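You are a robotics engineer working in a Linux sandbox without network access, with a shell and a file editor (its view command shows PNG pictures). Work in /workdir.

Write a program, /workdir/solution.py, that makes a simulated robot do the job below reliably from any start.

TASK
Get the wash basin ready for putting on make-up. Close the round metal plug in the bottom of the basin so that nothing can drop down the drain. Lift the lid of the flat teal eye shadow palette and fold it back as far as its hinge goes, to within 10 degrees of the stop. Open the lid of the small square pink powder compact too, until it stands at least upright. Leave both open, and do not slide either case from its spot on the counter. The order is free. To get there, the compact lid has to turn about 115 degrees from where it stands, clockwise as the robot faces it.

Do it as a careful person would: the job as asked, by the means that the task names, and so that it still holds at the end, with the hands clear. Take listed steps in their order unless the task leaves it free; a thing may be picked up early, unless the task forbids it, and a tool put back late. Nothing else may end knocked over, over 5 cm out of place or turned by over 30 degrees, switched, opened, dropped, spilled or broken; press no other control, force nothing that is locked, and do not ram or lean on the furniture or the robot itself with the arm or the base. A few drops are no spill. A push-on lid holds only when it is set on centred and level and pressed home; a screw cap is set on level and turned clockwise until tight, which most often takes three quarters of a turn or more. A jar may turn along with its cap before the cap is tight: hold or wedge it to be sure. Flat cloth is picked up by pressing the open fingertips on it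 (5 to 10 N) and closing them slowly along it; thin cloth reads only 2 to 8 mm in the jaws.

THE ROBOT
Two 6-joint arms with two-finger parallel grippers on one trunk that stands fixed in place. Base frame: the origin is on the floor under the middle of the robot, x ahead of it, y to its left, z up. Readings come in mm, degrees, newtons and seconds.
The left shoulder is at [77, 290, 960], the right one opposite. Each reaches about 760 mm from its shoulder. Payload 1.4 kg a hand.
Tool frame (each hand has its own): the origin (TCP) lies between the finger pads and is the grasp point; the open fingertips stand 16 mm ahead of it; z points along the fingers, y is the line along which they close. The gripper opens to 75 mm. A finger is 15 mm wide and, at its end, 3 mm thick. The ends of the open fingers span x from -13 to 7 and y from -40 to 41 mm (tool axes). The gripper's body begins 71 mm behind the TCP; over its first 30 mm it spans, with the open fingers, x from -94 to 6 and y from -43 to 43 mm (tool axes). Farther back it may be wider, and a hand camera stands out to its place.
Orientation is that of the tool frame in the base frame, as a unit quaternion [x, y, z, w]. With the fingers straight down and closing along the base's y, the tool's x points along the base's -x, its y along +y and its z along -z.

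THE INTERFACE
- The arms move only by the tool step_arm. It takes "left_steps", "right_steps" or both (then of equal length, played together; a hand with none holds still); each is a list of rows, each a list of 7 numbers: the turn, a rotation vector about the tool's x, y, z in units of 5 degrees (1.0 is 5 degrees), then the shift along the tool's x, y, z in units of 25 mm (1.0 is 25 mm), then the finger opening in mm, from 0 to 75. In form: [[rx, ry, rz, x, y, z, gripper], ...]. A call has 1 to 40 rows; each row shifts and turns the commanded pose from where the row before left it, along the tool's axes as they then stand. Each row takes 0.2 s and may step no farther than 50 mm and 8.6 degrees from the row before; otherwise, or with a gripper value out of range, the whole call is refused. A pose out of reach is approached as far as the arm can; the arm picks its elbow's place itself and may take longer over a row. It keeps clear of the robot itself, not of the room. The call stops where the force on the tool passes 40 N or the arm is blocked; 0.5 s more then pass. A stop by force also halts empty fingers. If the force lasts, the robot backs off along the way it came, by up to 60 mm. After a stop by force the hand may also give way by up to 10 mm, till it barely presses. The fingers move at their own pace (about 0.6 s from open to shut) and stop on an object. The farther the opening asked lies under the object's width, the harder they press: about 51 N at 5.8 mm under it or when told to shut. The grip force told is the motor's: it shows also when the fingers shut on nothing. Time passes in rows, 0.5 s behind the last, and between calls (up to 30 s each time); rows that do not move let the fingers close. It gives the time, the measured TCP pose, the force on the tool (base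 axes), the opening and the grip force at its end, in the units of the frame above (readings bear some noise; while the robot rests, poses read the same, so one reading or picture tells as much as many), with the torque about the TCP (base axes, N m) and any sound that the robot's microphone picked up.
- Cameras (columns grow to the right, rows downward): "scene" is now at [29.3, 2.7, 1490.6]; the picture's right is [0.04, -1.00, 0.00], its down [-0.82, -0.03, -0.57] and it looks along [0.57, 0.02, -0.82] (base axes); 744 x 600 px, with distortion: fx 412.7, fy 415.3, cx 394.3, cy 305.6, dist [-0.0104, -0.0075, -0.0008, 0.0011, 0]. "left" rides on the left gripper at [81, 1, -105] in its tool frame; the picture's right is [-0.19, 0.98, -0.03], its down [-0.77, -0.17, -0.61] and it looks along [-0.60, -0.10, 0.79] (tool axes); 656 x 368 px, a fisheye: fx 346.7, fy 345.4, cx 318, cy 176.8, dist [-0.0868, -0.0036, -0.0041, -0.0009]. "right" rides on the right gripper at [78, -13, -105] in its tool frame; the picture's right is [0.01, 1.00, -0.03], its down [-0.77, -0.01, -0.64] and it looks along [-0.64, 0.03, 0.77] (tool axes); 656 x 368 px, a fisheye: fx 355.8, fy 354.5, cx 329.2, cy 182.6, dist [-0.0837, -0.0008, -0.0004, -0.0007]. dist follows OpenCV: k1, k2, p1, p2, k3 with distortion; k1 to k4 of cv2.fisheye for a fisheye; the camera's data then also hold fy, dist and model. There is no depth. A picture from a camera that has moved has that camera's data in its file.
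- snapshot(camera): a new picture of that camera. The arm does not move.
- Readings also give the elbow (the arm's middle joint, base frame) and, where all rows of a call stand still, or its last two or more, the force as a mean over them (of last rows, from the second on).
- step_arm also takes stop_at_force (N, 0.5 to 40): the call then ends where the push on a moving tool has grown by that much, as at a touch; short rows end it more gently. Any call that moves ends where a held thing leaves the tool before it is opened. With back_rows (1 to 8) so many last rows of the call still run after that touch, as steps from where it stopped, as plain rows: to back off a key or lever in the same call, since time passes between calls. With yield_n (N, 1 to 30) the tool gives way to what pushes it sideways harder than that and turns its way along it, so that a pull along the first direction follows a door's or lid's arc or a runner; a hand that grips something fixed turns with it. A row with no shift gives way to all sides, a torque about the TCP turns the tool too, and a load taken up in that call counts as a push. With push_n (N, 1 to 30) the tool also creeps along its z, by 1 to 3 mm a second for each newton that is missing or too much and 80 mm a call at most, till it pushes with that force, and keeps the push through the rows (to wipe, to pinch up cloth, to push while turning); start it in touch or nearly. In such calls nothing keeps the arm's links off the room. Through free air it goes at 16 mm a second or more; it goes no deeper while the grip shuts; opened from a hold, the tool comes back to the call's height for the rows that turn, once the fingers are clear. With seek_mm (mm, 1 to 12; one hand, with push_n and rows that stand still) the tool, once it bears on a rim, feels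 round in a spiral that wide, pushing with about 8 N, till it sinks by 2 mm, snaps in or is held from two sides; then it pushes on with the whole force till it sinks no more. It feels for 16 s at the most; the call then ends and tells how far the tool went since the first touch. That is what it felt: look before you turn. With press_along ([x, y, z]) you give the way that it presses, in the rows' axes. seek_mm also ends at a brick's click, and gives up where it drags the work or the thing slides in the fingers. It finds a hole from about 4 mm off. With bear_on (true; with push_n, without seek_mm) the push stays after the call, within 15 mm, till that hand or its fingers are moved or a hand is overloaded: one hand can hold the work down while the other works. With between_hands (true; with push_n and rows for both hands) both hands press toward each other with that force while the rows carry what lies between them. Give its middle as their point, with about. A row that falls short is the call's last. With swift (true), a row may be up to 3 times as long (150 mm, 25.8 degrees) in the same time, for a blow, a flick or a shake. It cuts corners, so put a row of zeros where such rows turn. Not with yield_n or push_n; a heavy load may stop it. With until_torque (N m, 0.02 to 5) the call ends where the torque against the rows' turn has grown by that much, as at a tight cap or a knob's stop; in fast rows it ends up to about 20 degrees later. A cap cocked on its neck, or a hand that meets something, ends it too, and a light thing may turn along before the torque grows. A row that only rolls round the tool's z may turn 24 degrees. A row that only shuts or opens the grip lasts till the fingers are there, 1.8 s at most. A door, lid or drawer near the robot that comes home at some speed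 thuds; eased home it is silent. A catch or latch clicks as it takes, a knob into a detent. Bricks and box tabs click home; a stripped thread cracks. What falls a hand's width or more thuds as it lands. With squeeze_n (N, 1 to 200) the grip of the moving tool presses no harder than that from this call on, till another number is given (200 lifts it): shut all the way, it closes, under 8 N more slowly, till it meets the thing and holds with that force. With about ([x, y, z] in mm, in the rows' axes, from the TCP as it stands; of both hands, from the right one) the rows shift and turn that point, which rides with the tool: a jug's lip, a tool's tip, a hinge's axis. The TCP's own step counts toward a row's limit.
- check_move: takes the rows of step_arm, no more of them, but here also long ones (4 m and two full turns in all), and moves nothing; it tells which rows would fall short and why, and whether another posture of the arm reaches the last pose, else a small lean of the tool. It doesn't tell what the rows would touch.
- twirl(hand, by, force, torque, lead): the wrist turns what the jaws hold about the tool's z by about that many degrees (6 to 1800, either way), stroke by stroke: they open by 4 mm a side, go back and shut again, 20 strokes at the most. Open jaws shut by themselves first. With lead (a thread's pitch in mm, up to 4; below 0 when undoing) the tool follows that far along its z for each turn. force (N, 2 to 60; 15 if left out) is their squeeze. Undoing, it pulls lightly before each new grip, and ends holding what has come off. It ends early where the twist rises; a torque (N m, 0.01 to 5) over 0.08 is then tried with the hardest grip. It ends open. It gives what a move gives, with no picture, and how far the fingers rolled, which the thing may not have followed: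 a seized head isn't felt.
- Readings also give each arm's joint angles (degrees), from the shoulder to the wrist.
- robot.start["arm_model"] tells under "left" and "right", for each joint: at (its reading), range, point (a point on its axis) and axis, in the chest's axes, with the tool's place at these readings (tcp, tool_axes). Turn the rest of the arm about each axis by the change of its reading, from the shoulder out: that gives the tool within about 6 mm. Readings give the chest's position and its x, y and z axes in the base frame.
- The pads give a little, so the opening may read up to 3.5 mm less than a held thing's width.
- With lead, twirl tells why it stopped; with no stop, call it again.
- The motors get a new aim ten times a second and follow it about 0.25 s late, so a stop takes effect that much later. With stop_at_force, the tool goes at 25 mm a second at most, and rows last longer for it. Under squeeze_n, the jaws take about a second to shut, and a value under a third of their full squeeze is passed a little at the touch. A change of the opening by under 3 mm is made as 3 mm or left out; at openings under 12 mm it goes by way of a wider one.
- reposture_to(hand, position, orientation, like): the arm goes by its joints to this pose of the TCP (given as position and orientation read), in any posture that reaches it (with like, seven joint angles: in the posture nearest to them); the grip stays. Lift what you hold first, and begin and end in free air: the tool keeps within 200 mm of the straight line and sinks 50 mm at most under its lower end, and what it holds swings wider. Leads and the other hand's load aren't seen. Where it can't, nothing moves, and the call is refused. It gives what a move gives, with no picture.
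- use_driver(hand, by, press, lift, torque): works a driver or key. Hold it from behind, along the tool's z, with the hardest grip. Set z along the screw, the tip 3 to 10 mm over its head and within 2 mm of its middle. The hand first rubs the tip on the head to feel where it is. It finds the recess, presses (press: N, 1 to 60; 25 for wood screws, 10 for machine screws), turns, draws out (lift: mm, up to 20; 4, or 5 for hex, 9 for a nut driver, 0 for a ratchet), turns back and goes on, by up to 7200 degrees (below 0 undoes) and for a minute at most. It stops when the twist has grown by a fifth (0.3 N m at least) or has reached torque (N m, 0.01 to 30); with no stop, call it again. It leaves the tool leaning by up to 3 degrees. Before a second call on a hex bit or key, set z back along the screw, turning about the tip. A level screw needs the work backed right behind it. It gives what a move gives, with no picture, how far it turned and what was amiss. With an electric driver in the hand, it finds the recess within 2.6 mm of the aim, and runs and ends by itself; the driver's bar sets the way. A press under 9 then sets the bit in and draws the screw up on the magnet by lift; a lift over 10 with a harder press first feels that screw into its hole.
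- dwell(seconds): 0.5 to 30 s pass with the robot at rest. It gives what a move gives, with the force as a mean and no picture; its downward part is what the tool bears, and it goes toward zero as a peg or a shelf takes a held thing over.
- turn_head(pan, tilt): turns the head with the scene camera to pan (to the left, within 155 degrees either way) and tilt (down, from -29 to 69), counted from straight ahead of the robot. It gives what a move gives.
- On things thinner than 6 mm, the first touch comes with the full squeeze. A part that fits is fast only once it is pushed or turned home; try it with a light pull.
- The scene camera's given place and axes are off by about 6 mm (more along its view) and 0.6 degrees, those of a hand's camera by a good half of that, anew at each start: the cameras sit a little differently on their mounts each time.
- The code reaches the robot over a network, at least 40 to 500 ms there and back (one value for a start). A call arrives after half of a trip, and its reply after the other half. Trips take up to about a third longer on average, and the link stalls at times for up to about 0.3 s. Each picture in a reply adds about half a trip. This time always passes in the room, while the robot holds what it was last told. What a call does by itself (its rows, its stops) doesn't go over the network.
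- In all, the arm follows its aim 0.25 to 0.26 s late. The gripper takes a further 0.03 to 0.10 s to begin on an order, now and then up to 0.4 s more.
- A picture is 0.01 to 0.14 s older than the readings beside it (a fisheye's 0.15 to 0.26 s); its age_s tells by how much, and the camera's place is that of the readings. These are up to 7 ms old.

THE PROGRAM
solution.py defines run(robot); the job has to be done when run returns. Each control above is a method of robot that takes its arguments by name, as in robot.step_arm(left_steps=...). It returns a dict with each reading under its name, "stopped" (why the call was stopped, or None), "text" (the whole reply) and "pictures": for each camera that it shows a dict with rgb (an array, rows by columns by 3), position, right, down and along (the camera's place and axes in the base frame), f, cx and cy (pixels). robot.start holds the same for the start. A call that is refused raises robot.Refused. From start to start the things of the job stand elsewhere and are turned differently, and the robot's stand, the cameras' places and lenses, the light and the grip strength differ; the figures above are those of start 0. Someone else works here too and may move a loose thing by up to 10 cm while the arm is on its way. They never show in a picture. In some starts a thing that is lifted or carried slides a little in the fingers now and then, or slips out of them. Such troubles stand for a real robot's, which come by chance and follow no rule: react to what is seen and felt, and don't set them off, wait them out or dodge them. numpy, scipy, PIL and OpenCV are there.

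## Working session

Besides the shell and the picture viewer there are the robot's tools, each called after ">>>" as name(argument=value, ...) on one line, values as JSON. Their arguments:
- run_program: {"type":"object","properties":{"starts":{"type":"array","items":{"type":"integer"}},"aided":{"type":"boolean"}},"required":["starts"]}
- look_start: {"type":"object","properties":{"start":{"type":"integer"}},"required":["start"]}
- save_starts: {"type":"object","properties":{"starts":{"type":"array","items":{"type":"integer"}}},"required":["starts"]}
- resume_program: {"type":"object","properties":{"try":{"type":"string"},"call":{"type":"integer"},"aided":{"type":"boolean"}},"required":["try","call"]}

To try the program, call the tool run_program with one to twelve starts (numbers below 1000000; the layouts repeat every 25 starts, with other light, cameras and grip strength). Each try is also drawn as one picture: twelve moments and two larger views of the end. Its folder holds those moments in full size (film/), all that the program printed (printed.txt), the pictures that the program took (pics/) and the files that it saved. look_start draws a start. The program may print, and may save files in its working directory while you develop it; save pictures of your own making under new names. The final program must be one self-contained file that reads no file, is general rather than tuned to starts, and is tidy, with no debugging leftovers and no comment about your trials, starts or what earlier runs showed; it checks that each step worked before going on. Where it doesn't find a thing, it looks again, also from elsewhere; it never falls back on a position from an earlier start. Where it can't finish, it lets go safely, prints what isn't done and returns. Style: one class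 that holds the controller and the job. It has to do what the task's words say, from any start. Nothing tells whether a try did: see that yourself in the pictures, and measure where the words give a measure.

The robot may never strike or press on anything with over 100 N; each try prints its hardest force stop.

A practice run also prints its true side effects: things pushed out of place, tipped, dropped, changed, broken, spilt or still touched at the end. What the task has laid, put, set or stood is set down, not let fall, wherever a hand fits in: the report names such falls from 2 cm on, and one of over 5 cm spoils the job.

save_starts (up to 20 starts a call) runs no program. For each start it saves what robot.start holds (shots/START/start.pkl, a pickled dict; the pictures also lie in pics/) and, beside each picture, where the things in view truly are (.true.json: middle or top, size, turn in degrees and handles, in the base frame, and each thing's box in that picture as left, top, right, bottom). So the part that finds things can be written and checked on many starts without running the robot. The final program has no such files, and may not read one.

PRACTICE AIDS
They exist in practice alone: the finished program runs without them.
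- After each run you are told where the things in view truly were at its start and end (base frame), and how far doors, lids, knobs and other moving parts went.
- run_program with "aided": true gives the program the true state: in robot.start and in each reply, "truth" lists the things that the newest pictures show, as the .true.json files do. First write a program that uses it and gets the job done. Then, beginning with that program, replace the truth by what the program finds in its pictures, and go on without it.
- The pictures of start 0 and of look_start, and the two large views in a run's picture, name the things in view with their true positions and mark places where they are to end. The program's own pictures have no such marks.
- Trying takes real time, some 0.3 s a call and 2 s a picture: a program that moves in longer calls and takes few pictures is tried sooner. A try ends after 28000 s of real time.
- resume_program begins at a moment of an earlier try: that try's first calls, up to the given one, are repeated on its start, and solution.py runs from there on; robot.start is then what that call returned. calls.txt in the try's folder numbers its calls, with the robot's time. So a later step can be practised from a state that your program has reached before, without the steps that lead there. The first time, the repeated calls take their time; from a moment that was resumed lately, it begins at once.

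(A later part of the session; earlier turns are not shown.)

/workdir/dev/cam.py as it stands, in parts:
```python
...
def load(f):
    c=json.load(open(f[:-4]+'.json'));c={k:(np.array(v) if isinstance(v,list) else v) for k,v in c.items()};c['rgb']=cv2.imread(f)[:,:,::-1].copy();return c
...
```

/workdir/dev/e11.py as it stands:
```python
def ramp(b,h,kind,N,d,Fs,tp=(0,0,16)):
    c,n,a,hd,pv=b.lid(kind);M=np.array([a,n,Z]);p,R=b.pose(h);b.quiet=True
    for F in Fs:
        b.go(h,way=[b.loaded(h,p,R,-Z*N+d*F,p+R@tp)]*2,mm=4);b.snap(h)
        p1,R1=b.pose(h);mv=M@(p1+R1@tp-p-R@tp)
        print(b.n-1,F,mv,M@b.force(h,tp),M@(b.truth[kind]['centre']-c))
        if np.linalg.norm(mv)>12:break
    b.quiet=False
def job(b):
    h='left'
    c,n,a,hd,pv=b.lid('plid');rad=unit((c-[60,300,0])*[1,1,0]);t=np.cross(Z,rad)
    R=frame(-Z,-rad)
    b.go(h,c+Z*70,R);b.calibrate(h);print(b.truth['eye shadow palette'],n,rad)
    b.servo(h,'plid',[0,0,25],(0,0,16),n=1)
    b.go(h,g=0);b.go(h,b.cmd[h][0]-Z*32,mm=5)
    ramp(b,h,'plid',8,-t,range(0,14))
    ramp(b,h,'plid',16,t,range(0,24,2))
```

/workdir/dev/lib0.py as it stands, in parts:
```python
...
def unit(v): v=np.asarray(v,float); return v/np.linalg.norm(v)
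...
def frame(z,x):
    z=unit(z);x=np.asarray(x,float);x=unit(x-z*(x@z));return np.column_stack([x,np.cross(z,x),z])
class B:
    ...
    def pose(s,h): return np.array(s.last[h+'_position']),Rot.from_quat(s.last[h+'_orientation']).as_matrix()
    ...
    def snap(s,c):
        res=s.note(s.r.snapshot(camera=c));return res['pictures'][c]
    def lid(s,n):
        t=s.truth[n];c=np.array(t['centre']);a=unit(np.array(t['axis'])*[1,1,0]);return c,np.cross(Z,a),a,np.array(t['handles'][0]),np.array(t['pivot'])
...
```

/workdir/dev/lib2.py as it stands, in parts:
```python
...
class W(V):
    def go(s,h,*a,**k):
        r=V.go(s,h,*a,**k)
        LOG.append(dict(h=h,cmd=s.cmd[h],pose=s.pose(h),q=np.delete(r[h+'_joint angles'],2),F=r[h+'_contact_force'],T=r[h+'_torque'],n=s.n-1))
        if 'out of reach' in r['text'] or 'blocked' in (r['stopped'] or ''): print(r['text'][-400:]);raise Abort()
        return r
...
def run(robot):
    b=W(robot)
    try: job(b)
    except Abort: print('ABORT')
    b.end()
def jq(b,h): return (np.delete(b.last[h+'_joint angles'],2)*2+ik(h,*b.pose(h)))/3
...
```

>>> run_program(starts=[1], aided=true)

```text
start 1: the program ran to its end; ended at 6 s after 4 calls; force stops 0; side effects: none; picture: runs/031_start1/film.png
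truly, at the start (base frame, mm): basin stopper middle [518.0, 348.0, 702.0], slid to 14.0 (shut 0.0, open 14.0); compact lid middle [343.0, 608.0, 815.0], turned to -0.0 degrees (shut 0.0, open 115.0); compact lid middle [339.0, 135.0, 815.0], turned to -0.0 degrees (shut 0.0, open 115.0); flush lever middle [486.0, -252.0, 686.0], turned to -0.0 degrees (shut 0.0, open 32.0); body lotion pump middle [591.0, -422.0, 945.0], slid to -0.0 (shut 0.0, open 12.0); body lotion bottle middle [596.0, -417.0, 840.0], turned -105.0 degrees; powder compact middle [339.0, 135.0, 805.0], turned -154.0 degrees; tank lid middle [592.0, -434.0, 739.0], turned 177.0 degrees; sprayer trigger middle [573.0, -163.0, 686.0], turned to -0.0 degrees (shut 0.0, open 9.0); framed picture middle [670.0, -429.0, 921.0], turned -93.0 degrees; bidet sprayer middle [608.0, -155.0, 666.0], turned 177.0 degrees; tip-out tray middle [318.0, 396.0, 666.0], turned to -0.0 degrees (shut 0.0, open 40.0); soap pump middle [608.0, 135.0, 974.0], slid to -0.0 (shut 0.0, open 12.0); eye shadow palette middle [343.0, 608.0, 805.0], turned 125.0 degrees; soap bottle middle [603.0, 129.0, 877.0], turned -161.0 degrees; small rubber duck middle [671.0, 187.0, 1060.0], turned -123.0 degrees
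truly, at the end (base frame, mm): basin stopper middle [518.0, 348.0, 702.0], slid to 14.0 (shut 0.0, open 14.0); compact lid middle [343.0, 608.0, 815.0], turned to -0.0 degrees (shut 0.0, open 115.0); compact lid middle [339.0, 135.0, 815.0], turned to -0.0 degrees (shut 0.0, open 115.0); eye shadow palette middle [343.0, 608.0, 805.0], turned 125.0 degrees; flush lever middle [486.0, -252.0, 686.0], turned to -0.0 degrees (shut 0.0, open 32.0); body lotion pump middle [591.0, -422.0, 945.0], slid to -0.0 (shut 0.0, open 12.0); body lotion bottle middle [596.0, -417.0, 840.0], turned -105.0 degrees; tank lid middle [592.0, -434.0, 739.0], turned 177.0 degrees; sprayer trigger middle [573.0, -163.0, 686.0], turned to -0.0 degrees (shut 0.0, open 9.0); fan switch middle [315.0, 688.0, 1195.0], turned to -0.0 degrees (shut 0.0, open 50.0); tip-out tray middle [318.0, 396.0, 666.0], turned to -0.0 degrees (shut 0.0, open 40.0); framed picture middle [670.0, -429.0, 921.0], turned -93.0 degrees; bathroom light switch middle [263.0, 690.0, 1204.0], turned to 50.0 degrees (shut 0.0, open 50.0); bidet sprayer middle [608.0, -155.0, 666.0], turned 177.0 degrees; hot basin tap middle [672.0, 368.0, 848.0], turned to 0.0 degrees (shut 0.0, open 120.0); powder compact middle [339.0, 135.0, 805.0], turned -154.0 degrees
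truly, parts that move: basin stopper slides from 0 (shut) to 14 (open) mm: 14 at the start, 14 to 14 on the way, 14 at the end; compact lid turns from 0 (shut) to 115 (open) degrees: -0 at the start, -0 to -0 on the way, -0 at the end; compact lid turns from 0 (shut) to 115 (open) degrees: -0 at the start, -0 to -0 on the way, -0 at the end; flush lever turns from 0 (shut) to 32 (open) degrees: -0 at the start, -0 to -0 on the way, -0 at the end; body lotion pump slides from 0 (shut) to 12 (open) mm: -0 at the start, -0 to -0 on the way, -0 at the end; sprayer trigger turns from 0 (shut) to 9 (open) degrees: -0 at the start, -0 to -0 on the way, -0 at the end; tip-out tray turns from 0 (shut) to 40 (open) degrees: -0 at the start, -0 to -0 on the way, -0 at the end; soap pump slides from 0 (shut) to 12 (open) mm: -0 at the start, -0 to -0 on the way, -0 at the end
.0 p [323.2 564.8 918.2] err [-19.8 -43.2  33.2] [-5.4  5.1 -2.7] F [-15.1, -21.3, 1.0] g 75.0 None
   TEXT the left forearm leant on something, up to 34 N
calib [0.8 0.7 2.1] [-0.1  0.1  0.1] [ 0.1 -0.2 -0.   0.1]
{'name': 'eye shadow palette', 'centre': [343.0, 608.0, 805.0], 'size': [135.0, 72.0, 11.0], 'yaw': 125.0, 'tilt': 0, 'foot_top_z': [799.0, 811.0], 'n': 3} [ 0.8  0.6 -0. ] [0.7 0.7 0. ]
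   see 106 0.21 true-read [-8.2 -6.1  1.6] [-0.4 -5.1  0.9] tip a,n,z [ 26.8 -57.4  89.3]
0.5, -0.3]
right_elbow: [199.0, -299.0, 1196.1]
left joints allow a turn about the tool's z of: [0.0, 0.0]
the left forearm leant on something, up to 28 N
chest position: [-0.0, 0.1, 959.9]
chest axes: [[1.0, 0.0, 0.0], [0.0, 1.0, 0.0001], [0.0, -0.0001, 1.0]]
head pan, tilt: [37.5, 53.9]
stops so far: 1
stopped in row 10 (left hand): the arm was blocked; the commanded pose is now the measured one
ABORT
```

```bash
cd /workdir; dev/last '4p;$p'
```

```text
1  t 3.0 p [323.2 564.8 918.2] err [-19.8 -43.2  33.2] [-5.4  5.1 -2.7] F [-15.1, -21.3, 1.0] g 75.0 None
   TEXT the left forearm leant on something, up to 34 N
calib [0.8 0.7 2.1] [-0.1  0.1  0.1] [ 0.1 -0.2 -0.   0.1]
{'name': 'eye shadow palette', 'centre': [343.0, 608.0, 805.0], 'size': [135.0, 72.0, 11.0], 'yaw': 125.0, 'tilt': 0, 'foot_top_z': [799.0, 811.0], 'n': 3} [ 0.8  0.6 -0. ] [0.7 0.7 0. ]
   see 106 0.21 true-read [-8.2 -6.1  1.6] [-0.4 -5.1  0.9] tip a,n,z [ 26.8 -57.4  89.3]
0.5, -0.3]
right_elbow: [199.0, -299.0, 1196.1]
left joints allow a turn about the tool's z of: [0.0, 0.0]
the left forearm leant on something, up to 28 N
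chest position: [-0.0, 0.1, 959.9]
chest axes: [[1.0, 0.0, 0.0], [0.0, 1.0, 0.0001], [0.0, -0.0001, 1.0]]
head pan, tilt: [37.5, 53.9]
stops so far: 1
stopped in row 10 (left hand): the arm was blocked; the commanded pose is now the measured one
ABORT
runs/031_start1 4 5.8 s step_arm
```

```bash
cd /workdir; sed -i 's/R=frame(-Z,-rad)/R=frame(-Z+rad*.5,-rad)/; s/tp=(0,0,16))/tp=(5,0,16))/' dev/e11.py; dev/mk e11
```

```text
(no output)
```

>>> run_program(starts=[1], aided=true)

```text
start 1: the program ran to its end; ended at 28 s after 29 calls; force stops 0; side effects: palette/lid is still touched; picture: runs/032_start1/film.png
truly, at the start (base frame, mm): basin stopper middle [518.0, 348.0, 702.0], slid to 14.0 (shut 0.0, open 14.0); compact lid middle [343.0, 608.0, 815.0], turned to -0.0 degrees (shut 0.0, open 115.0); compact lid middle [339.0, 135.0, 815.0], turned to -0.0 degrees (shut 0.0, open 115.0); flush lever middle [486.0, -252.0, 686.0], turned to -0.0 degrees (shut 0.0, open 32.0); body lotion pump middle [591.0, -422.0, 945.0], slid to -0.0 (shut 0.0, open 12.0); body lotion bottle middle [596.0, -417.0, 840.0], turned -105.0 degrees; powder compact middle [339.0, 135.0, 805.0], turned -154.0 degrees; tank lid middle [592.0, -434.0, 739.0], turned 177.0 degrees; sprayer trigger middle [573.0, -163.0, 686.0], turned to -0.0 degrees (shut 0.0, open 9.0); framed picture middle [670.0, -429.0, 921.0], turned -93.0 degrees; bidet sprayer middle [608.0, -155.0, 666.0], turned 177.0 degrees; tip-out tray middle [318.0, 396.0, 666.0], turned to -0.0 degrees (shut 0.0, open 40.0); soap pump middle [608.0, 135.0, 974.0], slid to -0.0 (shut 0.0, open 12.0); eye shadow palette middle [343.0, 608.0, 805.0], turned 125.0 degrees; soap bottle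 middle [603.0, 129.0, 877.0], turned -161.0 degrees; small rubber duck middle [671.0, 187.0, 1060.0], turned -123.0 degrees
truly, at the end (base frame, mm): basin stopper middle [518.0, 348.0, 702.0], slid to 14.0 (shut 0.0, open 14.0); compact lid middle [349.0, 607.0, 815.0], turned to -0.0 degrees (shut 0.0, open 115.0); compact lid middle [339.0, 135.0, 815.0], turned to -0.0 degrees (shut 0.0, open 115.0); eye shadow palette middle [349.0, 606.0, 805.0], turned 125.0 degrees; flush lever middle [486.0, -252.0, 686.0], turned to -0.0 degrees (shut 0.0, open 32.0); body lotion pump middle [591.0, -422.0, 945.0], slid to -0.0 (shut 0.0, open 12.0); body lotion bottle middle [596.0, -417.0, 840.0], turned -105.0 degrees; tip-out tray middle [318.0, 396.0, 666.0], turned to -0.0 degrees (shut 0.0, open 40.0); tank lid middle [592.0, -434.0, 739.0], turned 177.0 degrees; sprayer trigger middle [573.0, -163.0, 686.0], turned to -0.0 degrees (shut 0.0, open 9.0); framed picture middle [670.0, -429.0, 921.0], turned -93.0 degrees; bidet sprayer middle [608.0, -155.0, 666.0], turned 177.0 degrees; fan switch middle [315.0, 688.0, 1195.0], turned to -0.0 degrees (shut 0.0, open 50.0); bathroom light switch middle [263.0, 690.0, 1204.0], turned to 50.0 degrees (shut 0.0, open 50.0); hot basin tap middle [672.0, 368.0, 848.0], turned to 0.0 degrees (shut 0.0, open 120.0); drain lift rod middle [687.0, 312.0, 871.0], slid to -0.0 (shut 0.0, open 20.0)
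truly, parts that move: basin stopper slides from 0 (shut) to 14 (open) mm: 14 at the start, 14 to 14 on the way, 14 at the end; compact lid turns from 0 (shut) to 115 (open) degrees: -0 at the start, -0 to -0 on the way, -0 at the end; compact lid turns from 0 (shut) to 115 (open) degrees: -0 at the start, -0 to -0 on the way, -0 at the end; flush lever turns from 0 (shut) to 32 (open) degrees: -0 at the start, -0 to -0 on the way, -0 at the end; body lotion pump slides from 0 (shut) to 12 (open) mm: -0 at the start, -0 to -0 on the way, -0 at the end; sprayer trigger turns from 0 (shut) to 9 (open) degrees: -0 at the start, -0 to -0 on the way, -0 at the end; tip-out tray turns from 0 (shut) to 40 (open) degrees: -0 at the start, -0 to -0 on the way, -0 at the end; soap pump slides from 0 (shut) to 12 (open) mm: -0 at the start, -0 to -0 on the way, -0 at the end
17 true-read [-5.  -2.8  1.5] [-0.7 -3.9 -0.1] tip a,n,z [ 0.8 -7.4 55.1]
   fine [-1.1 -0.5 -0.1] [ 0.1  0.  -0.1]
6  t 8.4 p [342.6 605.2 851.1] err [ 0.1 -0.5  1.6] [ 0.4 -0.1 -0. ] F [-0.3, -0.2, 0.3] g 0.0 None
7  t 10.4 p [346.8 610.  834.9] err [ 4.3  4.3 17.4] [ 1.3 -1.  -0. ] F [-0.5, -0.1, 6.6] g 0.0 None
9 0 [ 0.8 -0.9 -0.5] [-0.  -0.2 -7.4] [0. 0. 0.]
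11 1 [ 1.7 -0.8 -0.6] [ 0.8 -0.1 -7.1] [0. 0. 0.]
13 2 [ 2.2 -0.7 -0.6] [ 1.7  0.  -7. ] [0. 0. 0.]
15 3 [ 2.5 -0.4 -0.8] [ 2.6  0.3 -7.2] [0. 0. 0.]
17 4 [ 6.6 -0.3 -0.3] [ 2.7  1.  -8.6] [2.8 0.5 0. ]
19 5 [16.7  0.2 -0.9] [ 2.5  1.1 -8.6] [12.   1.4  0. ]
21 0 [-1.2 -2.3 -2. ] [  0.2  -0.5 -14.6] [0. 0. 0.]
23 2 [-3.9 -3.1 -2. ] [ -1.6  -0.7 -15.1] [0. 0. 0.]
25 4 [-4.7 -3.3 -2. ] [ -3.4  -1.  -15.4] [0. 0. 0.]
27 6 [-5.4 -3.5 -1.9] [ -5.3  -1.4 -15.5] [0. 0. 0.]
29 8 [-12.   -5.3  -1.5] [ -6.2  -1.7 -15.3] [-6.9 -1.3  0. ]
```

```bash
cd /workdir; dev/last '5p;$p'
```

```text
1  t 3.0 p [339.9 604.5 885.3] err [-3.1 -3.5  0.3] [-0.2  0.5 -0.5] F [-5.0, -4.8, -0.4] g 75.0 None
calib [0.7 0.5 1.7] [ 0.   0.  -0.1] [ 0.1  0.1 -0.1 -0.1]
{'name': 'eye shadow palette', 'centre': [343.0, 608.0, 805.0], 'size': [135.0, 72.0, 11.0], 'yaw': 125.0, 'tilt': 0, 'foot_top_z': [799.0, 811.0], 'n': 3} [ 0.8  0.6 -0. ] [0.7 0.7 0. ]
   see 119 0.17 true-read [-5.  -2.8  1.5] [-0.7 -3.9 -0.1] tip a,n,z [ 0.8 -7.4 55.1]
   fine [-1.1 -0.5 -0.1] [ 0.1  0.  -0.1]
6  t 8.4 p [342.6 605.2 851.1] err [ 0.1 -0.5  1.6] [ 0.4 -0.1 -0. ] F [-0.3, -0.2, 0.3] g 0.0 None
7  t 10.4 p [346.8 610.  834.9] err [ 4.3  4.3 17.4] [ 1.3 -1.  -0. ] F [-0.5, -0.1, 6.6] g 0.0 None
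9 0 [ 0.8 -0.9 -0.5] [-0.  -0.2 -7.4] [0. 0. 0.]
11 1 [ 1.7 -0.8 -0.6] [ 0.8 -0.1 -7.1] [0. 0. 0.]
13 2 [ 2.2 -0.7 -0.6] [ 1.7  0.  -7. ] [0. 0. 0.]
15 3 [ 2.5 -0.4 -0.8] [ 2.6  0.3 -7.2] [0. 0. 0.]
17 4 [ 6.6 -0.3 -0.3] [ 2.7  1.  -8.6] [2.8 0.5 0. ]
19 5 [16.7  0.2 -0.9] [ 2.5  1.1 -8.6] [12.   1.4  0. ]
21 0 [-1.2 -2.3 -2. ] [  0.2  -0.5 -14.6] [0. 0. 0.]
23 2 [-3.9 -3.1 -2. ] [ -1.6  -0.7 -15.1] [0. 0. 0.]
25 4 [-4.7 -3.3 -2. ] [ -3.4  -1.  -15.4] [0. 0. 0.]
27 6 [-5.4 -3.5 -1.9] [ -5.3  -1.4 -15.5] [0. 0. 0.]
29 8 [-12.   -5.3  -1.5] [ -6.2  -1.7 -15.3] [-6.9 -1.3  0. ]
runs/032_start1 29 28.3 s snapshot
```

```bash
cd /workdir; python - <<'E'
s=open('dev/e11.py').read();s=s[:s.index('def job')]
s=s.replace(";b.snap(h)","")+'''def job(b):
    h='left';b.grip[h]=0;b.snap(h)
    c,n,a,hd,pv=b.lid('plid');rad=unit((c-[60,300,0])*[1,1,0]);t=np.cross(Z,rad)
    p,R=b.pose(h);R=frame(-Z+rad*.4,-rad)
    b.go(h,p+Z*25,R);b.go(h,p+Z*25+a*100,R);b.go(h,p-Z*28+a*100,R,mm=8)
    ramp(b,h,'plid',7,-t,range(0,16))
    ramp(b,h,'plid',12,-t,range(0,26,2))
    b.snap(h)
'''
open('dev/e12.py','w').write(s)
E
dev/mk e12
```

```text
(no output)
```

>>> resume_program(try="032_start1", call=29, aided=true)

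```text
start 1: the program ran to its end; ended at 76 s after 34 calls; force stops 0; side effects: palette was pushed out of place; palette/lid is still touched; picture: runs/033_start1/film.png
truly, at the start (base frame, mm): basin stopper middle [518.0, 348.0, 702.0], slid to 14.0 (shut 0.0, open 14.0); compact lid middle [343.0, 608.0, 815.0], turned to -0.0 degrees (shut 0.0, open 115.0); compact lid middle [339.0, 135.0, 815.0], turned to -0.0 degrees (shut 0.0, open 115.0); flush lever middle [486.0, -252.0, 686.0], turned to -0.0 degrees (shut 0.0, open 32.0); body lotion pump middle [591.0, -422.0, 945.0], slid to -0.0 (shut 0.0, open 12.0); body lotion bottle middle [596.0, -417.0, 840.0], turned -105.0 degrees; powder compact middle [339.0, 135.0, 805.0], turned -154.0 degrees; tank lid middle [592.0, -434.0, 739.0], turned 177.0 degrees; sprayer trigger middle [573.0, -163.0, 686.0], turned to -0.0 degrees (shut 0.0, open 9.0); framed picture middle [670.0, -429.0, 921.0], turned -93.0 degrees; bidet sprayer middle [608.0, -155.0, 666.0], turned 177.0 degrees; tip-out tray middle [318.0, 396.0, 666.0], turned to -0.0 degrees (shut 0.0, open 40.0); soap pump middle [608.0, 135.0, 974.0], slid to -0.0 (shut 0.0, open 12.0); eye shadow palette middle [343.0, 608.0, 805.0], turned 125.0 degrees; soap bottle middle [603.0, 129.0, 877.0], turned -161.0 degrees; small rubber duck middle [671.0, 187.0, 1060.0], turned -123.0 degrees
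truly, at the end (base frame, mm): basin stopper middle [518.0, 348.0, 702.0], slid to 14.0 (shut 0.0, open 14.0); compact lid middle [334.0, 552.0, 815.0], turned to -0.0 degrees (shut 0.0, open 115.0); compact lid middle [339.0, 135.0, 815.0], turned to -0.0 degrees (shut 0.0, open 115.0); eye shadow palette middle [333.0, 552.0, 805.0], turned 141.0 degrees; flush lever middle [486.0, -252.0, 686.0], turned to -0.0 degrees (shut 0.0, open 32.0); tip-out tray middle [318.0, 396.0, 666.0], turned to -0.0 degrees (shut 0.0, open 40.0); body lotion pump middle [591.0, -422.0, 945.0], slid to -0.0 (shut 0.0, open 12.0); body lotion bottle middle [596.0, -417.0, 840.0], turned -105.0 degrees; tank lid middle [592.0, -434.0, 739.0], turned 177.0 degrees; sprayer trigger middle [573.0, -163.0, 686.0], turned to -0.0 degrees (shut 0.0, open 9.0); framed picture middle [670.0, -429.0, 921.0], turned -93.0 degrees; bidet sprayer middle [608.0, -155.0, 666.0], turned 177.0 degrees; hot basin tap middle [672.0, 368.0, 848.0], turned to 0.0 degrees (shut 0.0, open 120.0); fan switch middle [315.0, 688.0, 1195.0], turned to -0.0 degrees (shut 0.0, open 50.0); bathroom light switch middle [263.0, 690.0, 1204.0], turned to 50.0 degrees (shut 0.0, open 50.0); powder compact middle [339.0, 135.0, 805.0], turned -154.0 degrees
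truly, parts that move: basin stopper slides from 0 (shut) to 14 (open) mm: 14 at the start, 14 to 14 on the way, 14 at the end; compact lid turns from 0 (shut) to 115 (open) degrees: -0 at the start, -0 to -0 on the way, -0 at the end; compact lid turns from 0 (shut) to 115 (open) degrees: -0 at the start, -0 to -0 on the way, -0 at the end; flush lever turns from 0 (shut) to 32 (open) degrees: -0 at the start, -0 to -0 on the way, -0 at the end; body lotion pump slides from 0 (shut) to 12 (open) mm: -0 at the start, -0 to -0 on the way, -0 at the end; sprayer trigger turns from 0 (shut) to 9 (open) degrees: -0 at the start, -0 to -0 on the way, -0 at the end; tip-out tray turns from 0 (shut) to 40 (open) degrees: -0 at the start, -0 to -0 on the way, -0 at the end; soap pump slides from 0 (shut) to 12 (open) mm: -0 at the start, -0 to -0 on the way, -0 at the end
8 -0.6  0. ]
18 13 [ 0.3 -0.9  0.9] [ 12.9  -0.4 -11.9] [-0.8 -0.6  0. ]
19 14 [ 0.8 -1.   0.8] [ 13.7  -0.3 -12.5] [-0.8 -0.6  0. ]
20 15 [ 1.2 -0.9  0.7] [ 14.8  -0.6 -11.8] [-0.8 -0.6  0. ]
21 0 [-7.5 -2.1  0.1] [  1.3  -0.3 -13.4] [0. 0. 0.]
22 2 [-6.9 -2.   0. ] [  3.1  -0.4 -13.6] [0. 0. 0.]
23 4 [-6.  -1.9 -0.1] [  5.1  -0.6 -13.5] [0. 0. 0.]
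24 6 [-4.2 -1.8 -0.2] [  6.8  -0.6 -14.2] [0. 0. 0.]
25 8 [-2.9 -1.5 -0.4] [  8.5  -0.7 -14.8] [0. 0. 0.]
26 10 [-1.8 -0.8 -0.2] [ 10.5  -1.  -14.6] [0. 0. 0.]
27 12 [-1.  -0.8 -0.6] [ 12.3  -1.1 -14.9] [0. 0. 0.]
28 14 [-0.3 -0.5 -0.4] [ 14.2  -1.2 -15.1] [0. 0. 0.]
29 16 [ 0.6 -0.2 -0.8] [ 16.1  -1.5 -14.9] [0. 0. 0.]
30 18 [ 1.6 -0.3 -0.8] [ 17.9  -1.6 -15.2] [0. 0. 0.]
31 20 [ 2.3 -0.3 -1. ] [ 19.6  -1.6 -15.7] [0. 0. 0.]
32 22 [ 2.9 -0.4 -1.1] [ 21.6  -1.8 -15.6] [0.8 0.6 0. ]
33 24 [ 3.8 -0.5 -1. ] [ 23.5  -2.1 -15.2] [ 1.4 -0.1  0. ]
```

```bash
cd /workdir; dev/last '$p' | head -20; python - <<'E'
from PIL import Image
import glob
f=sorted(glob.glob('/workdir/runs/033*/film/*'));print(f[-3:])
E
```

```text
2  t 29.2 p [322.7 604.1 834.8] err [-22.7   0.4 -22.5] [-0.3  6.3  2.3] F [2.2, -0.7, 8.9] g 0.0 None
3  t 30.6 p [344.9 546.  834.9] err [-57.6  24.4 -22.4] [ 4.1 14.6  4.1] F [-1.9, 7.7, 11.2] g 0.0 None
4  t 32.6 p [341.3 544.1 826.7] err [-61.2  22.5  22.4] [ 6.4 13.7  3.8] F [-3.9, 1.1, 37.4] g 0.0 None
5 0 [-7.  -2.2  1.5] [  1.1   0.4 -10.1] [-0.8 -0.6  0. ]
6 1 [-6.4 -2.3  1.4] [  1.9   0.3 -10.4] [-0.8 -0.6  0. ]
7 2 [-5.6 -2.3  1.3] [  2.9   0.2 -10.2] [-0.8 -0.6  0. ]
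8 3 [-5.4 -2.3  1.2] [  3.8   0.3 -10.7] [-0.8 -0.6  0. ]
9 4 [-5.2 -2.1  1.2] [  4.7   0.3 -11. ] [-0.8 -0.6  0. ]
10 5 [-4.8 -1.8  1.2] [  5.6   0.2 -11.1] [-0.8 -0.6  0. ]
11 6 [-4.1 -1.8  0.9] [  6.8  -0.1 -10.2] [-0.8 -0.6  0. ]
12 7 [-2.6 -1.7  1. ] [  7.5  -0.2 -10.7] [-0.8 -0.6  0. ]
13 8 [-1.8 -1.4  0.9] [  8.5  -0.3 -10.8] [-0.8 -0.6  0. ]
14 9 [-1.4 -1.4  0.9] [  9.2  -0.1 -11.7] [-0.8 -0.6  0. ]
15 10 [-0.8 -1.3  0.9] [ 10.1  -0.2 -11.7] [-0.8 -0.6  0. ]
16 11 [-0.3 -1.3  0.8] [ 10.9  -0.  -12.6] [-0.8 -0.6  0. ]
17 12 [-0.2 -0.9  1. ] [ 11.8  -0.1 -12.8] [-0.8 -0.6  0. ]
18 13 [ 0.3 -0.9  0.9] [ 12.9  -0.4 -11.9] [-0.8 -0.6  0. ]
19 14 [ 0.8 -1.   0.8] [ 13.7  -0.3 -12.5] [-0.8 -0.6  0. ]
20 15 [ 1.2 -0.9  0.7] [ 14.8  -0.6 -11.8] [-0.8 -0.6  0. ]
21 0 [-7.5 -2.1  0.1] [  1.3  -0.3 -13.4] [0. 0. 0.]
['/workdir/runs/033_start1/film/09_66s.png', '/workdir/runs/033_start1/film/10_72s.png', '/workdir/runs/033_start1/film/11_76s.png']
```

View /workdir/runs/033_start1/film.png

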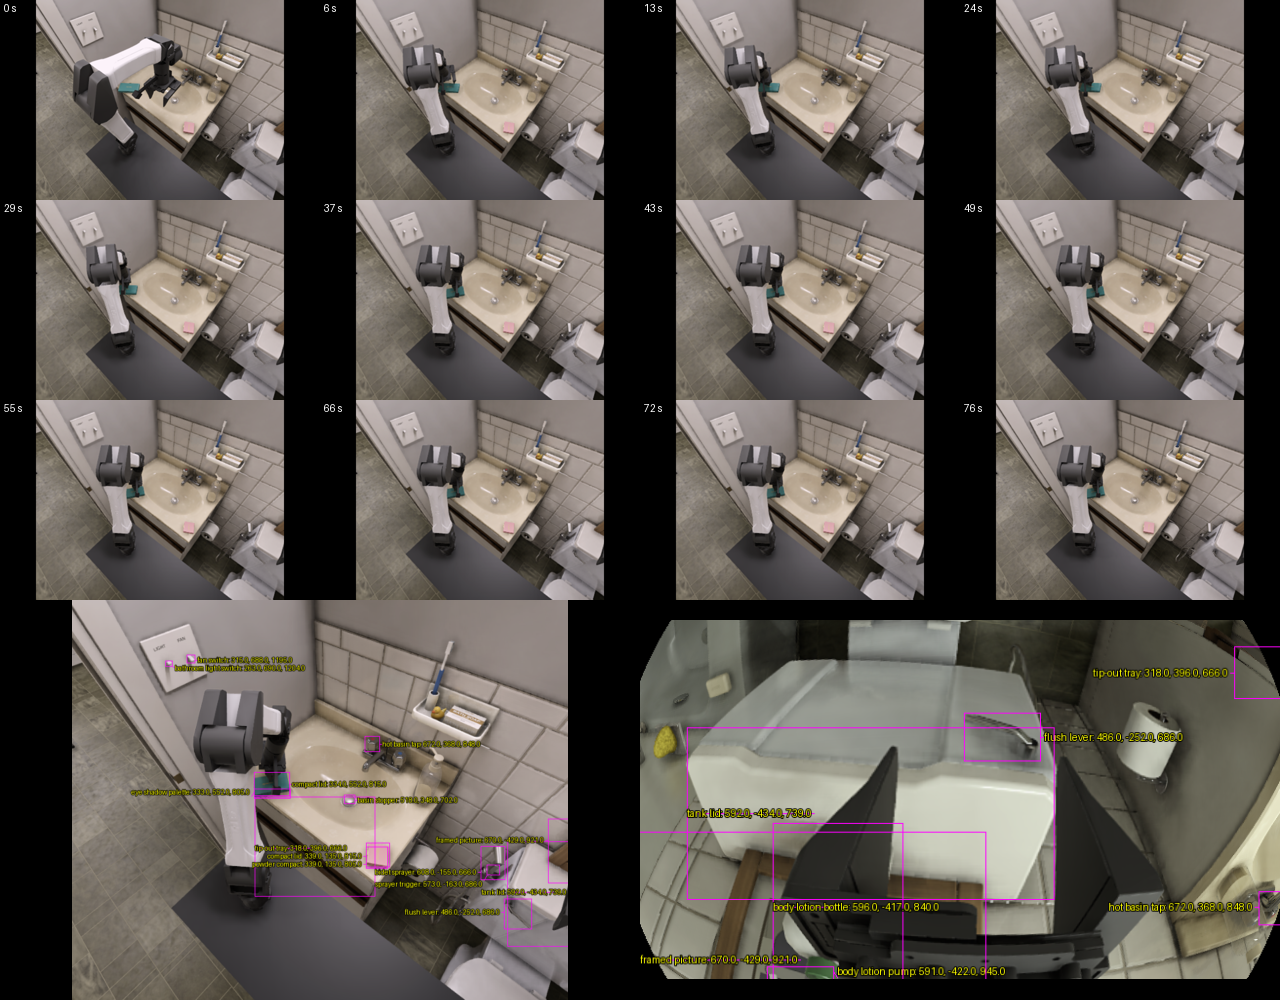

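```bash
cd /workdir; python - <<'E'
s=open('dev/lib2.py').read()
s=s.replace("LOG.append(dict(h=h,","LOG.append(dict(t=r['time_s'],all=dict(s.cmd),grip=dict(s.grip),cal=dict(s.cal),h=h,")
s=s.replace("    b=W(robot)\n","    b=W(robot)\n    if 'RESUME' in globals():\n        d=pickle.loads(RESUME);b.cmd.update(d['all']);b.grip.update(d['grip']);b.cal.update(d['cal'])\n")
open('dev/lib2.py','w').write(s)
E
cat > dev/mk <<'E'
#!/bin/sh
# mk eN [run call]
cd /workdir; cat dev/lib0.py dev/vis0.py dev/lib1.py dev/lib2.py dev/$1.py > solution.py
[ -n "$2" ] && python - $2 $3 >> solution.py <<'P'
import sys,glob,pickle
d=glob.glob('/workdir/runs/%s*'%sys.argv[1])[0]
t=[float(l.split()[1]) for l in open(d+'/calls.txt') if l.split()[0]==sys.argv[2]][0]
e=[e for e in pickle.load(open(d+'/log.pkl','rb')) if e['t']<=t+.06][-1]
print('RESUME=%r'%pickle.dumps({k:e[k] for k in('all','grip','cal')}))
P
exit 0
E
python - <<'E'
s=open('/workdir/dev/e12.py').read();s=s[:s.index('def job')]
s+='''def job(b):
    h='left'
    c,n,a,hd,pv=b.lid('plid');rad=unit((c-[60,300,0])*[1,1,0]);t=np.cross(Z,rad)
    R=frame(-Z+rad*.5,-rad);p=np.array([320,470,c[2]])
    b.go(h,p+Z*45,R,g=0);b.go(h,p-Z*18,R,mm=8)
    ramp(b,h,'plid',6,-t,range(0,16));b.snap(h)
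'''
open('/workdir/dev/e12.py','w').write(s)
E
dev/mk e12
```

```text
(no output)
```

>>> run_program(starts=[1], aided=true)

```text
start 1: the program ran to its end; ended at 16 s after 12 calls; force stops 0; side effects: none; picture: runs/034_start1/film.png
truly, at the start (base frame, mm): basin stopper middle [518.0, 348.0, 702.0], slid to 14.0 (shut 0.0, open 14.0); compact lid middle [343.0, 608.0, 815.0], turned to -0.0 degrees (shut 0.0, open 115.0); compact lid middle [339.0, 135.0, 815.0], turned to -0.0 degrees (shut 0.0, open 115.0); flush lever middle [486.0, -252.0, 686.0], turned to -0.0 degrees (shut 0.0, open 32.0); body lotion pump middle [591.0, -422.0, 945.0], slid to -0.0 (shut 0.0, open 12.0); body lotion bottle middle [596.0, -417.0, 840.0], turned -105.0 degrees; powder compact middle [339.0, 135.0, 805.0], turned -154.0 degrees; tank lid middle [592.0, -434.0, 739.0], turned 177.0 degrees; sprayer trigger middle [573.0, -163.0, 686.0], turned to -0.0 degrees (shut 0.0, open 9.0); framed picture middle [670.0, -429.0, 921.0], turned -93.0 degrees; bidet sprayer middle [608.0, -155.0, 666.0], turned 177.0 degrees; tip-out tray middle [318.0, 396.0, 666.0], turned to -0.0 degrees (shut 0.0, open 40.0); soap pump middle [608.0, 135.0, 974.0], slid to -0.0 (shut 0.0, open 12.0); eye shadow palette middle [343.0, 608.0, 805.0], turned 125.0 degrees; soap bottle middle [603.0, 129.0, 877.0], turned -161.0 degrees; small rubber duck middle [671.0, 187.0, 1060.0], turned -123.0 degrees
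truly, at the end (base frame, mm): basin stopper middle [518.0, 348.0, 702.0], slid to 14.0 (shut 0.0, open 14.0); compact lid middle [343.0, 608.0, 815.0], turned to -0.0 degrees (shut 0.0, open 115.0); compact lid middle [339.0, 135.0, 815.0], turned to -0.0 degrees (shut 0.0, open 115.0); eye shadow palette middle [343.0, 608.0, 805.0], turned 125.0 degrees; tip-out tray middle [318.0, 396.0, 666.0], turned to -0.0 degrees (shut 0.0, open 40.0); flush lever middle [486.0, -252.0, 686.0], turned to -0.0 degrees (shut 0.0, open 32.0); body lotion pump middle [591.0, -422.0, 945.0], slid to -0.0 (shut 0.0, open 12.0); body lotion bottle middle [596.0, -417.0, 840.0], turned -105.0 degrees; tank lid middle [592.0, -434.0, 739.0], turned 177.0 degrees; sprayer trigger middle [573.0, -163.0, 686.0], turned to -0.0 degrees (shut 0.0, open 9.0); framed picture middle [670.0, -429.0, 921.0], turned -93.0 degrees; powder compact middle [339.0, 135.0, 805.0], turned -154.0 degrees; bidet sprayer middle [608.0, -155.0, 666.0], turned 177.0 degrees; hot basin tap middle [672.0, 368.0, 848.0], turned to 0.0 degrees (shut 0.0, open 120.0); drain lift rod middle [687.0, 312.0, 871.0], slid to -0.0 (shut 0.0, open 20.0); cold basin tap middle [667.0, 258.0, 848.0], turned to 0.0 degrees (shut 0.0, open 120.0)
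truly, parts that move: basin stopper slides from 0 (shut) to 14 (open) mm: 14 at the start, 14 to 14 on the way, 14 at the end; compact lid turns from 0 (shut) to 115 (open) degrees: -0 at the start, -0 to -0 on the way, -0 at the end; compact lid turns from 0 (shut) to 115 (open) degrees: -0 at the start, -0 to -0 on the way, -0 at the end; flush lever turns from 0 (shut) to 32 (open) degrees: -0 at the start, -0 to -0 on the way, -0 at the end; body lotion pump slides from 0 (shut) to 12 (open) mm: -0 at the start, -0 to -0 on the way, -0 at the end; sprayer trigger turns from 0 (shut) to 9 (open) degrees: -0 at the start, -0 to -0 on the way, -0 at the end; tip-out tray turns from 0 (shut) to 40 (open) degrees: -0 at the start, -0 to -0 on the way, -0 at the end; soap pump slides from 0 (shut) to 12 (open) mm: -0 at the start, -0 to -0 on the way, -0 at the end
1  t 2.5 p [321.1 471.7 863.1] err [1.1 1.7 3.1] [ 0.1 -0.4 -0.6] F [2.8, 0.9, 1.2] g 0.0 None
2  t 4.7 p [321.6 471.  814.7] err [ 1.6  1.  17.7] [ 0.  -0.6 -0.3] F [-6.5, -3.0, 18.5] g 0.0 None
3 0 [-0.1 -1.2  0.3] [-0.  -0.1 -5.6] [0. 0. 0.]
4 1 [ 1.2 -1.2  0.3] [ 0.8  0.3 -5.8] [0. 0. 0.]
5 2 [ 1.5 -1.   0.4] [ 1.7  0.6 -6.1] [0. 0. 0.]
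6 3 [ 1.9 -1.   0.4] [ 2.6  0.8 -6.1] [0. 0. 0.]
7 4 [ 2.3 -0.7  0.3] [ 3.5  1.  -6.2] [0. 0. 0.]
8 5 [ 2.7 -0.6  0.4] [ 4.4  1.2 -6.2] [0. 0. 0.]
9 6 [ 4.9 -0.5  0.5] [ 4.9  1.4 -6.1] [0. 0. 0.]
10 7 [ 6.7 -0.4  0.3] [ 5.4  1.7 -6. ] [0. 0. 0.]
11 8 [25.9 -0.7  0. ] [ 2.9  1.4 -4.9] [0. 0. 0.]
```

View /workdir/dev/lay.png

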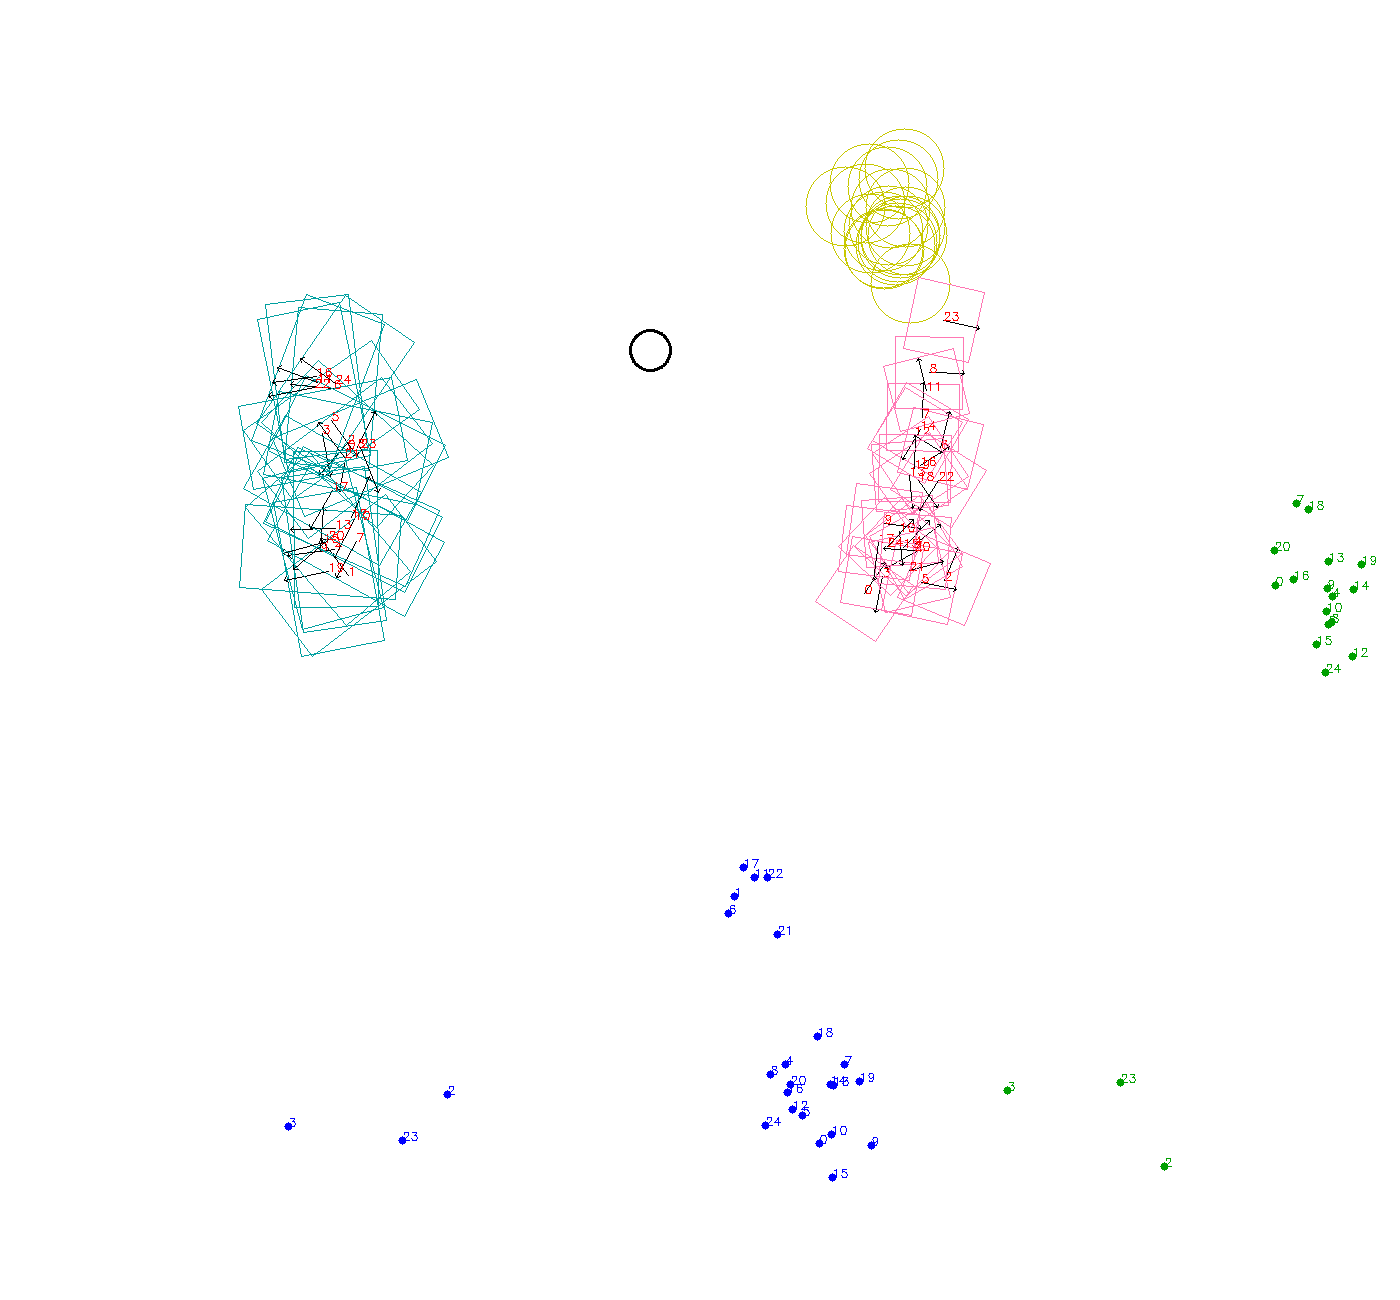

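```bash
cd /workdir; cat dev/lay.py; cat dev/summ.py
```

```text
import sys; sys.path.insert(0,'dev')
from summ import *
import cv2
img=np.full((1300,1400,3),255,np.uint8)
def P(u,v): return (int(650-v*1.2),int(350-u*1.2))
for s in range(25):
    T=things(s); g=lambda n:[t for t in T if t['name']==n]
    st=np.array(g('basin stopper')[0]['centre']); tr=g('tip-out tray')[0]
    a=np.arctan2(tr['axis'][1],tr['axis'][0])+np.pi/2
    R=np.array([[np.cos(a),np.sin(a),0],[-np.sin(a),np.cos(a),0],[0,0,1]])
    f=lambda p:R@(np.array(p)-st)
    out=f'{s:2d} yaw {np.degrees(a):5.0f} L {f([60,300,0])[:2].round()} R {f([60,-300,0])[:2].round()} '
    for l in g('compact lid'):
        c=f(l['centre']);h=f(l['handles'][0]);d=h-c
        out+=f' | {c.round()} dir {np.degrees(np.arctan2(d[1],d[0])):5.0f}'
        n=d[:2]/np.linalg.norm(d[:2]);t=np.array([-n[1],n[0]])
        w,dp=(65,35) if c[1]>0 else (30,28)
        pts=np.array([P(*(c[:2]+i*w*t+j*dp*n)) for i,j in[(1,1),(1,-1),(-1,-1),(-1,1)]])
        cv2.polylines(img,[pts],True,(160,160,0) if c[1]>0 else (180,120,255),1)
        cv2.arrowedLine(img,P(*c[:2]),P(*h[:2]),(0,0,0),1);cv2.putText(img,str(s),P(*c[:2]),0,.4,(0,0,255))
    for b in g('soap bottle'):
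        c=f(b['centre']);cv2.circle(img,P(*c[:2]),40,(0,200,200),1); out+=f' soap {c.round()}'
    for sh,col in(([60,300,0],(255,0,0)),([60,-300,0],(0,160,0))):
        c=f(sh);cv2.circle(img,P(*c[:2]),4,col,-1);cv2.putText(img,str(s),P(*c[:2]),0,.4,col)
    print(out)
    if s in(0,1,3):
        for t in T: print('      ',t['name'],f(t['centre']).round(),t.get('size'))
cv2.circle(img,P(0,0),20,(0,0,0),2)
cv2.imwrite('dev/lay.png',img)
import json,pickle,glob,sys,numpy as np
def things(s):
    T={}
    for c in ['scene','left','right']:
        for t in json.load(open(f'/workdir/shots/{s}/pics/000_{c}.true.json'))['things']:
            key=(t['name'],tuple(t['centre']))
            T.setdefault(key,t)
    return list(T.values())
if __name__=='__main__':
  for s in sorted(int(p.split('/')[-1]) for p in glob.glob('/workdir/shots/*')):
    d=pickle.load(open(f'/workdir/shots/{s}/start.pkl','rb'))
    print('==',s,d['left_position'],d['right_position'],d['head pan, tilt'])
    for t in things(s):
        n=t['name']
        if n in('basin stopper','drain lift rod'): print('  ',n,t['centre'],t.get('handles'),t['now'],t['shut_open'])
        if n=='compact lid': print('  ',n,t['centre'],t['handles'],t['axis'],t['pivot'],t['now'],t['shut_open'])
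        if n in('powder compact','eye shadow palette','soap bottle'): print('  ',n,t['centre'],t['size'],t['yaw'],t['tilt'],t['foot_top_z'])
        if n=='tip-out tray': print('  ',n,t['pivot'],round(np.degrees(np.arctan2(t['axis'][1],t['axis'][0]))))
```

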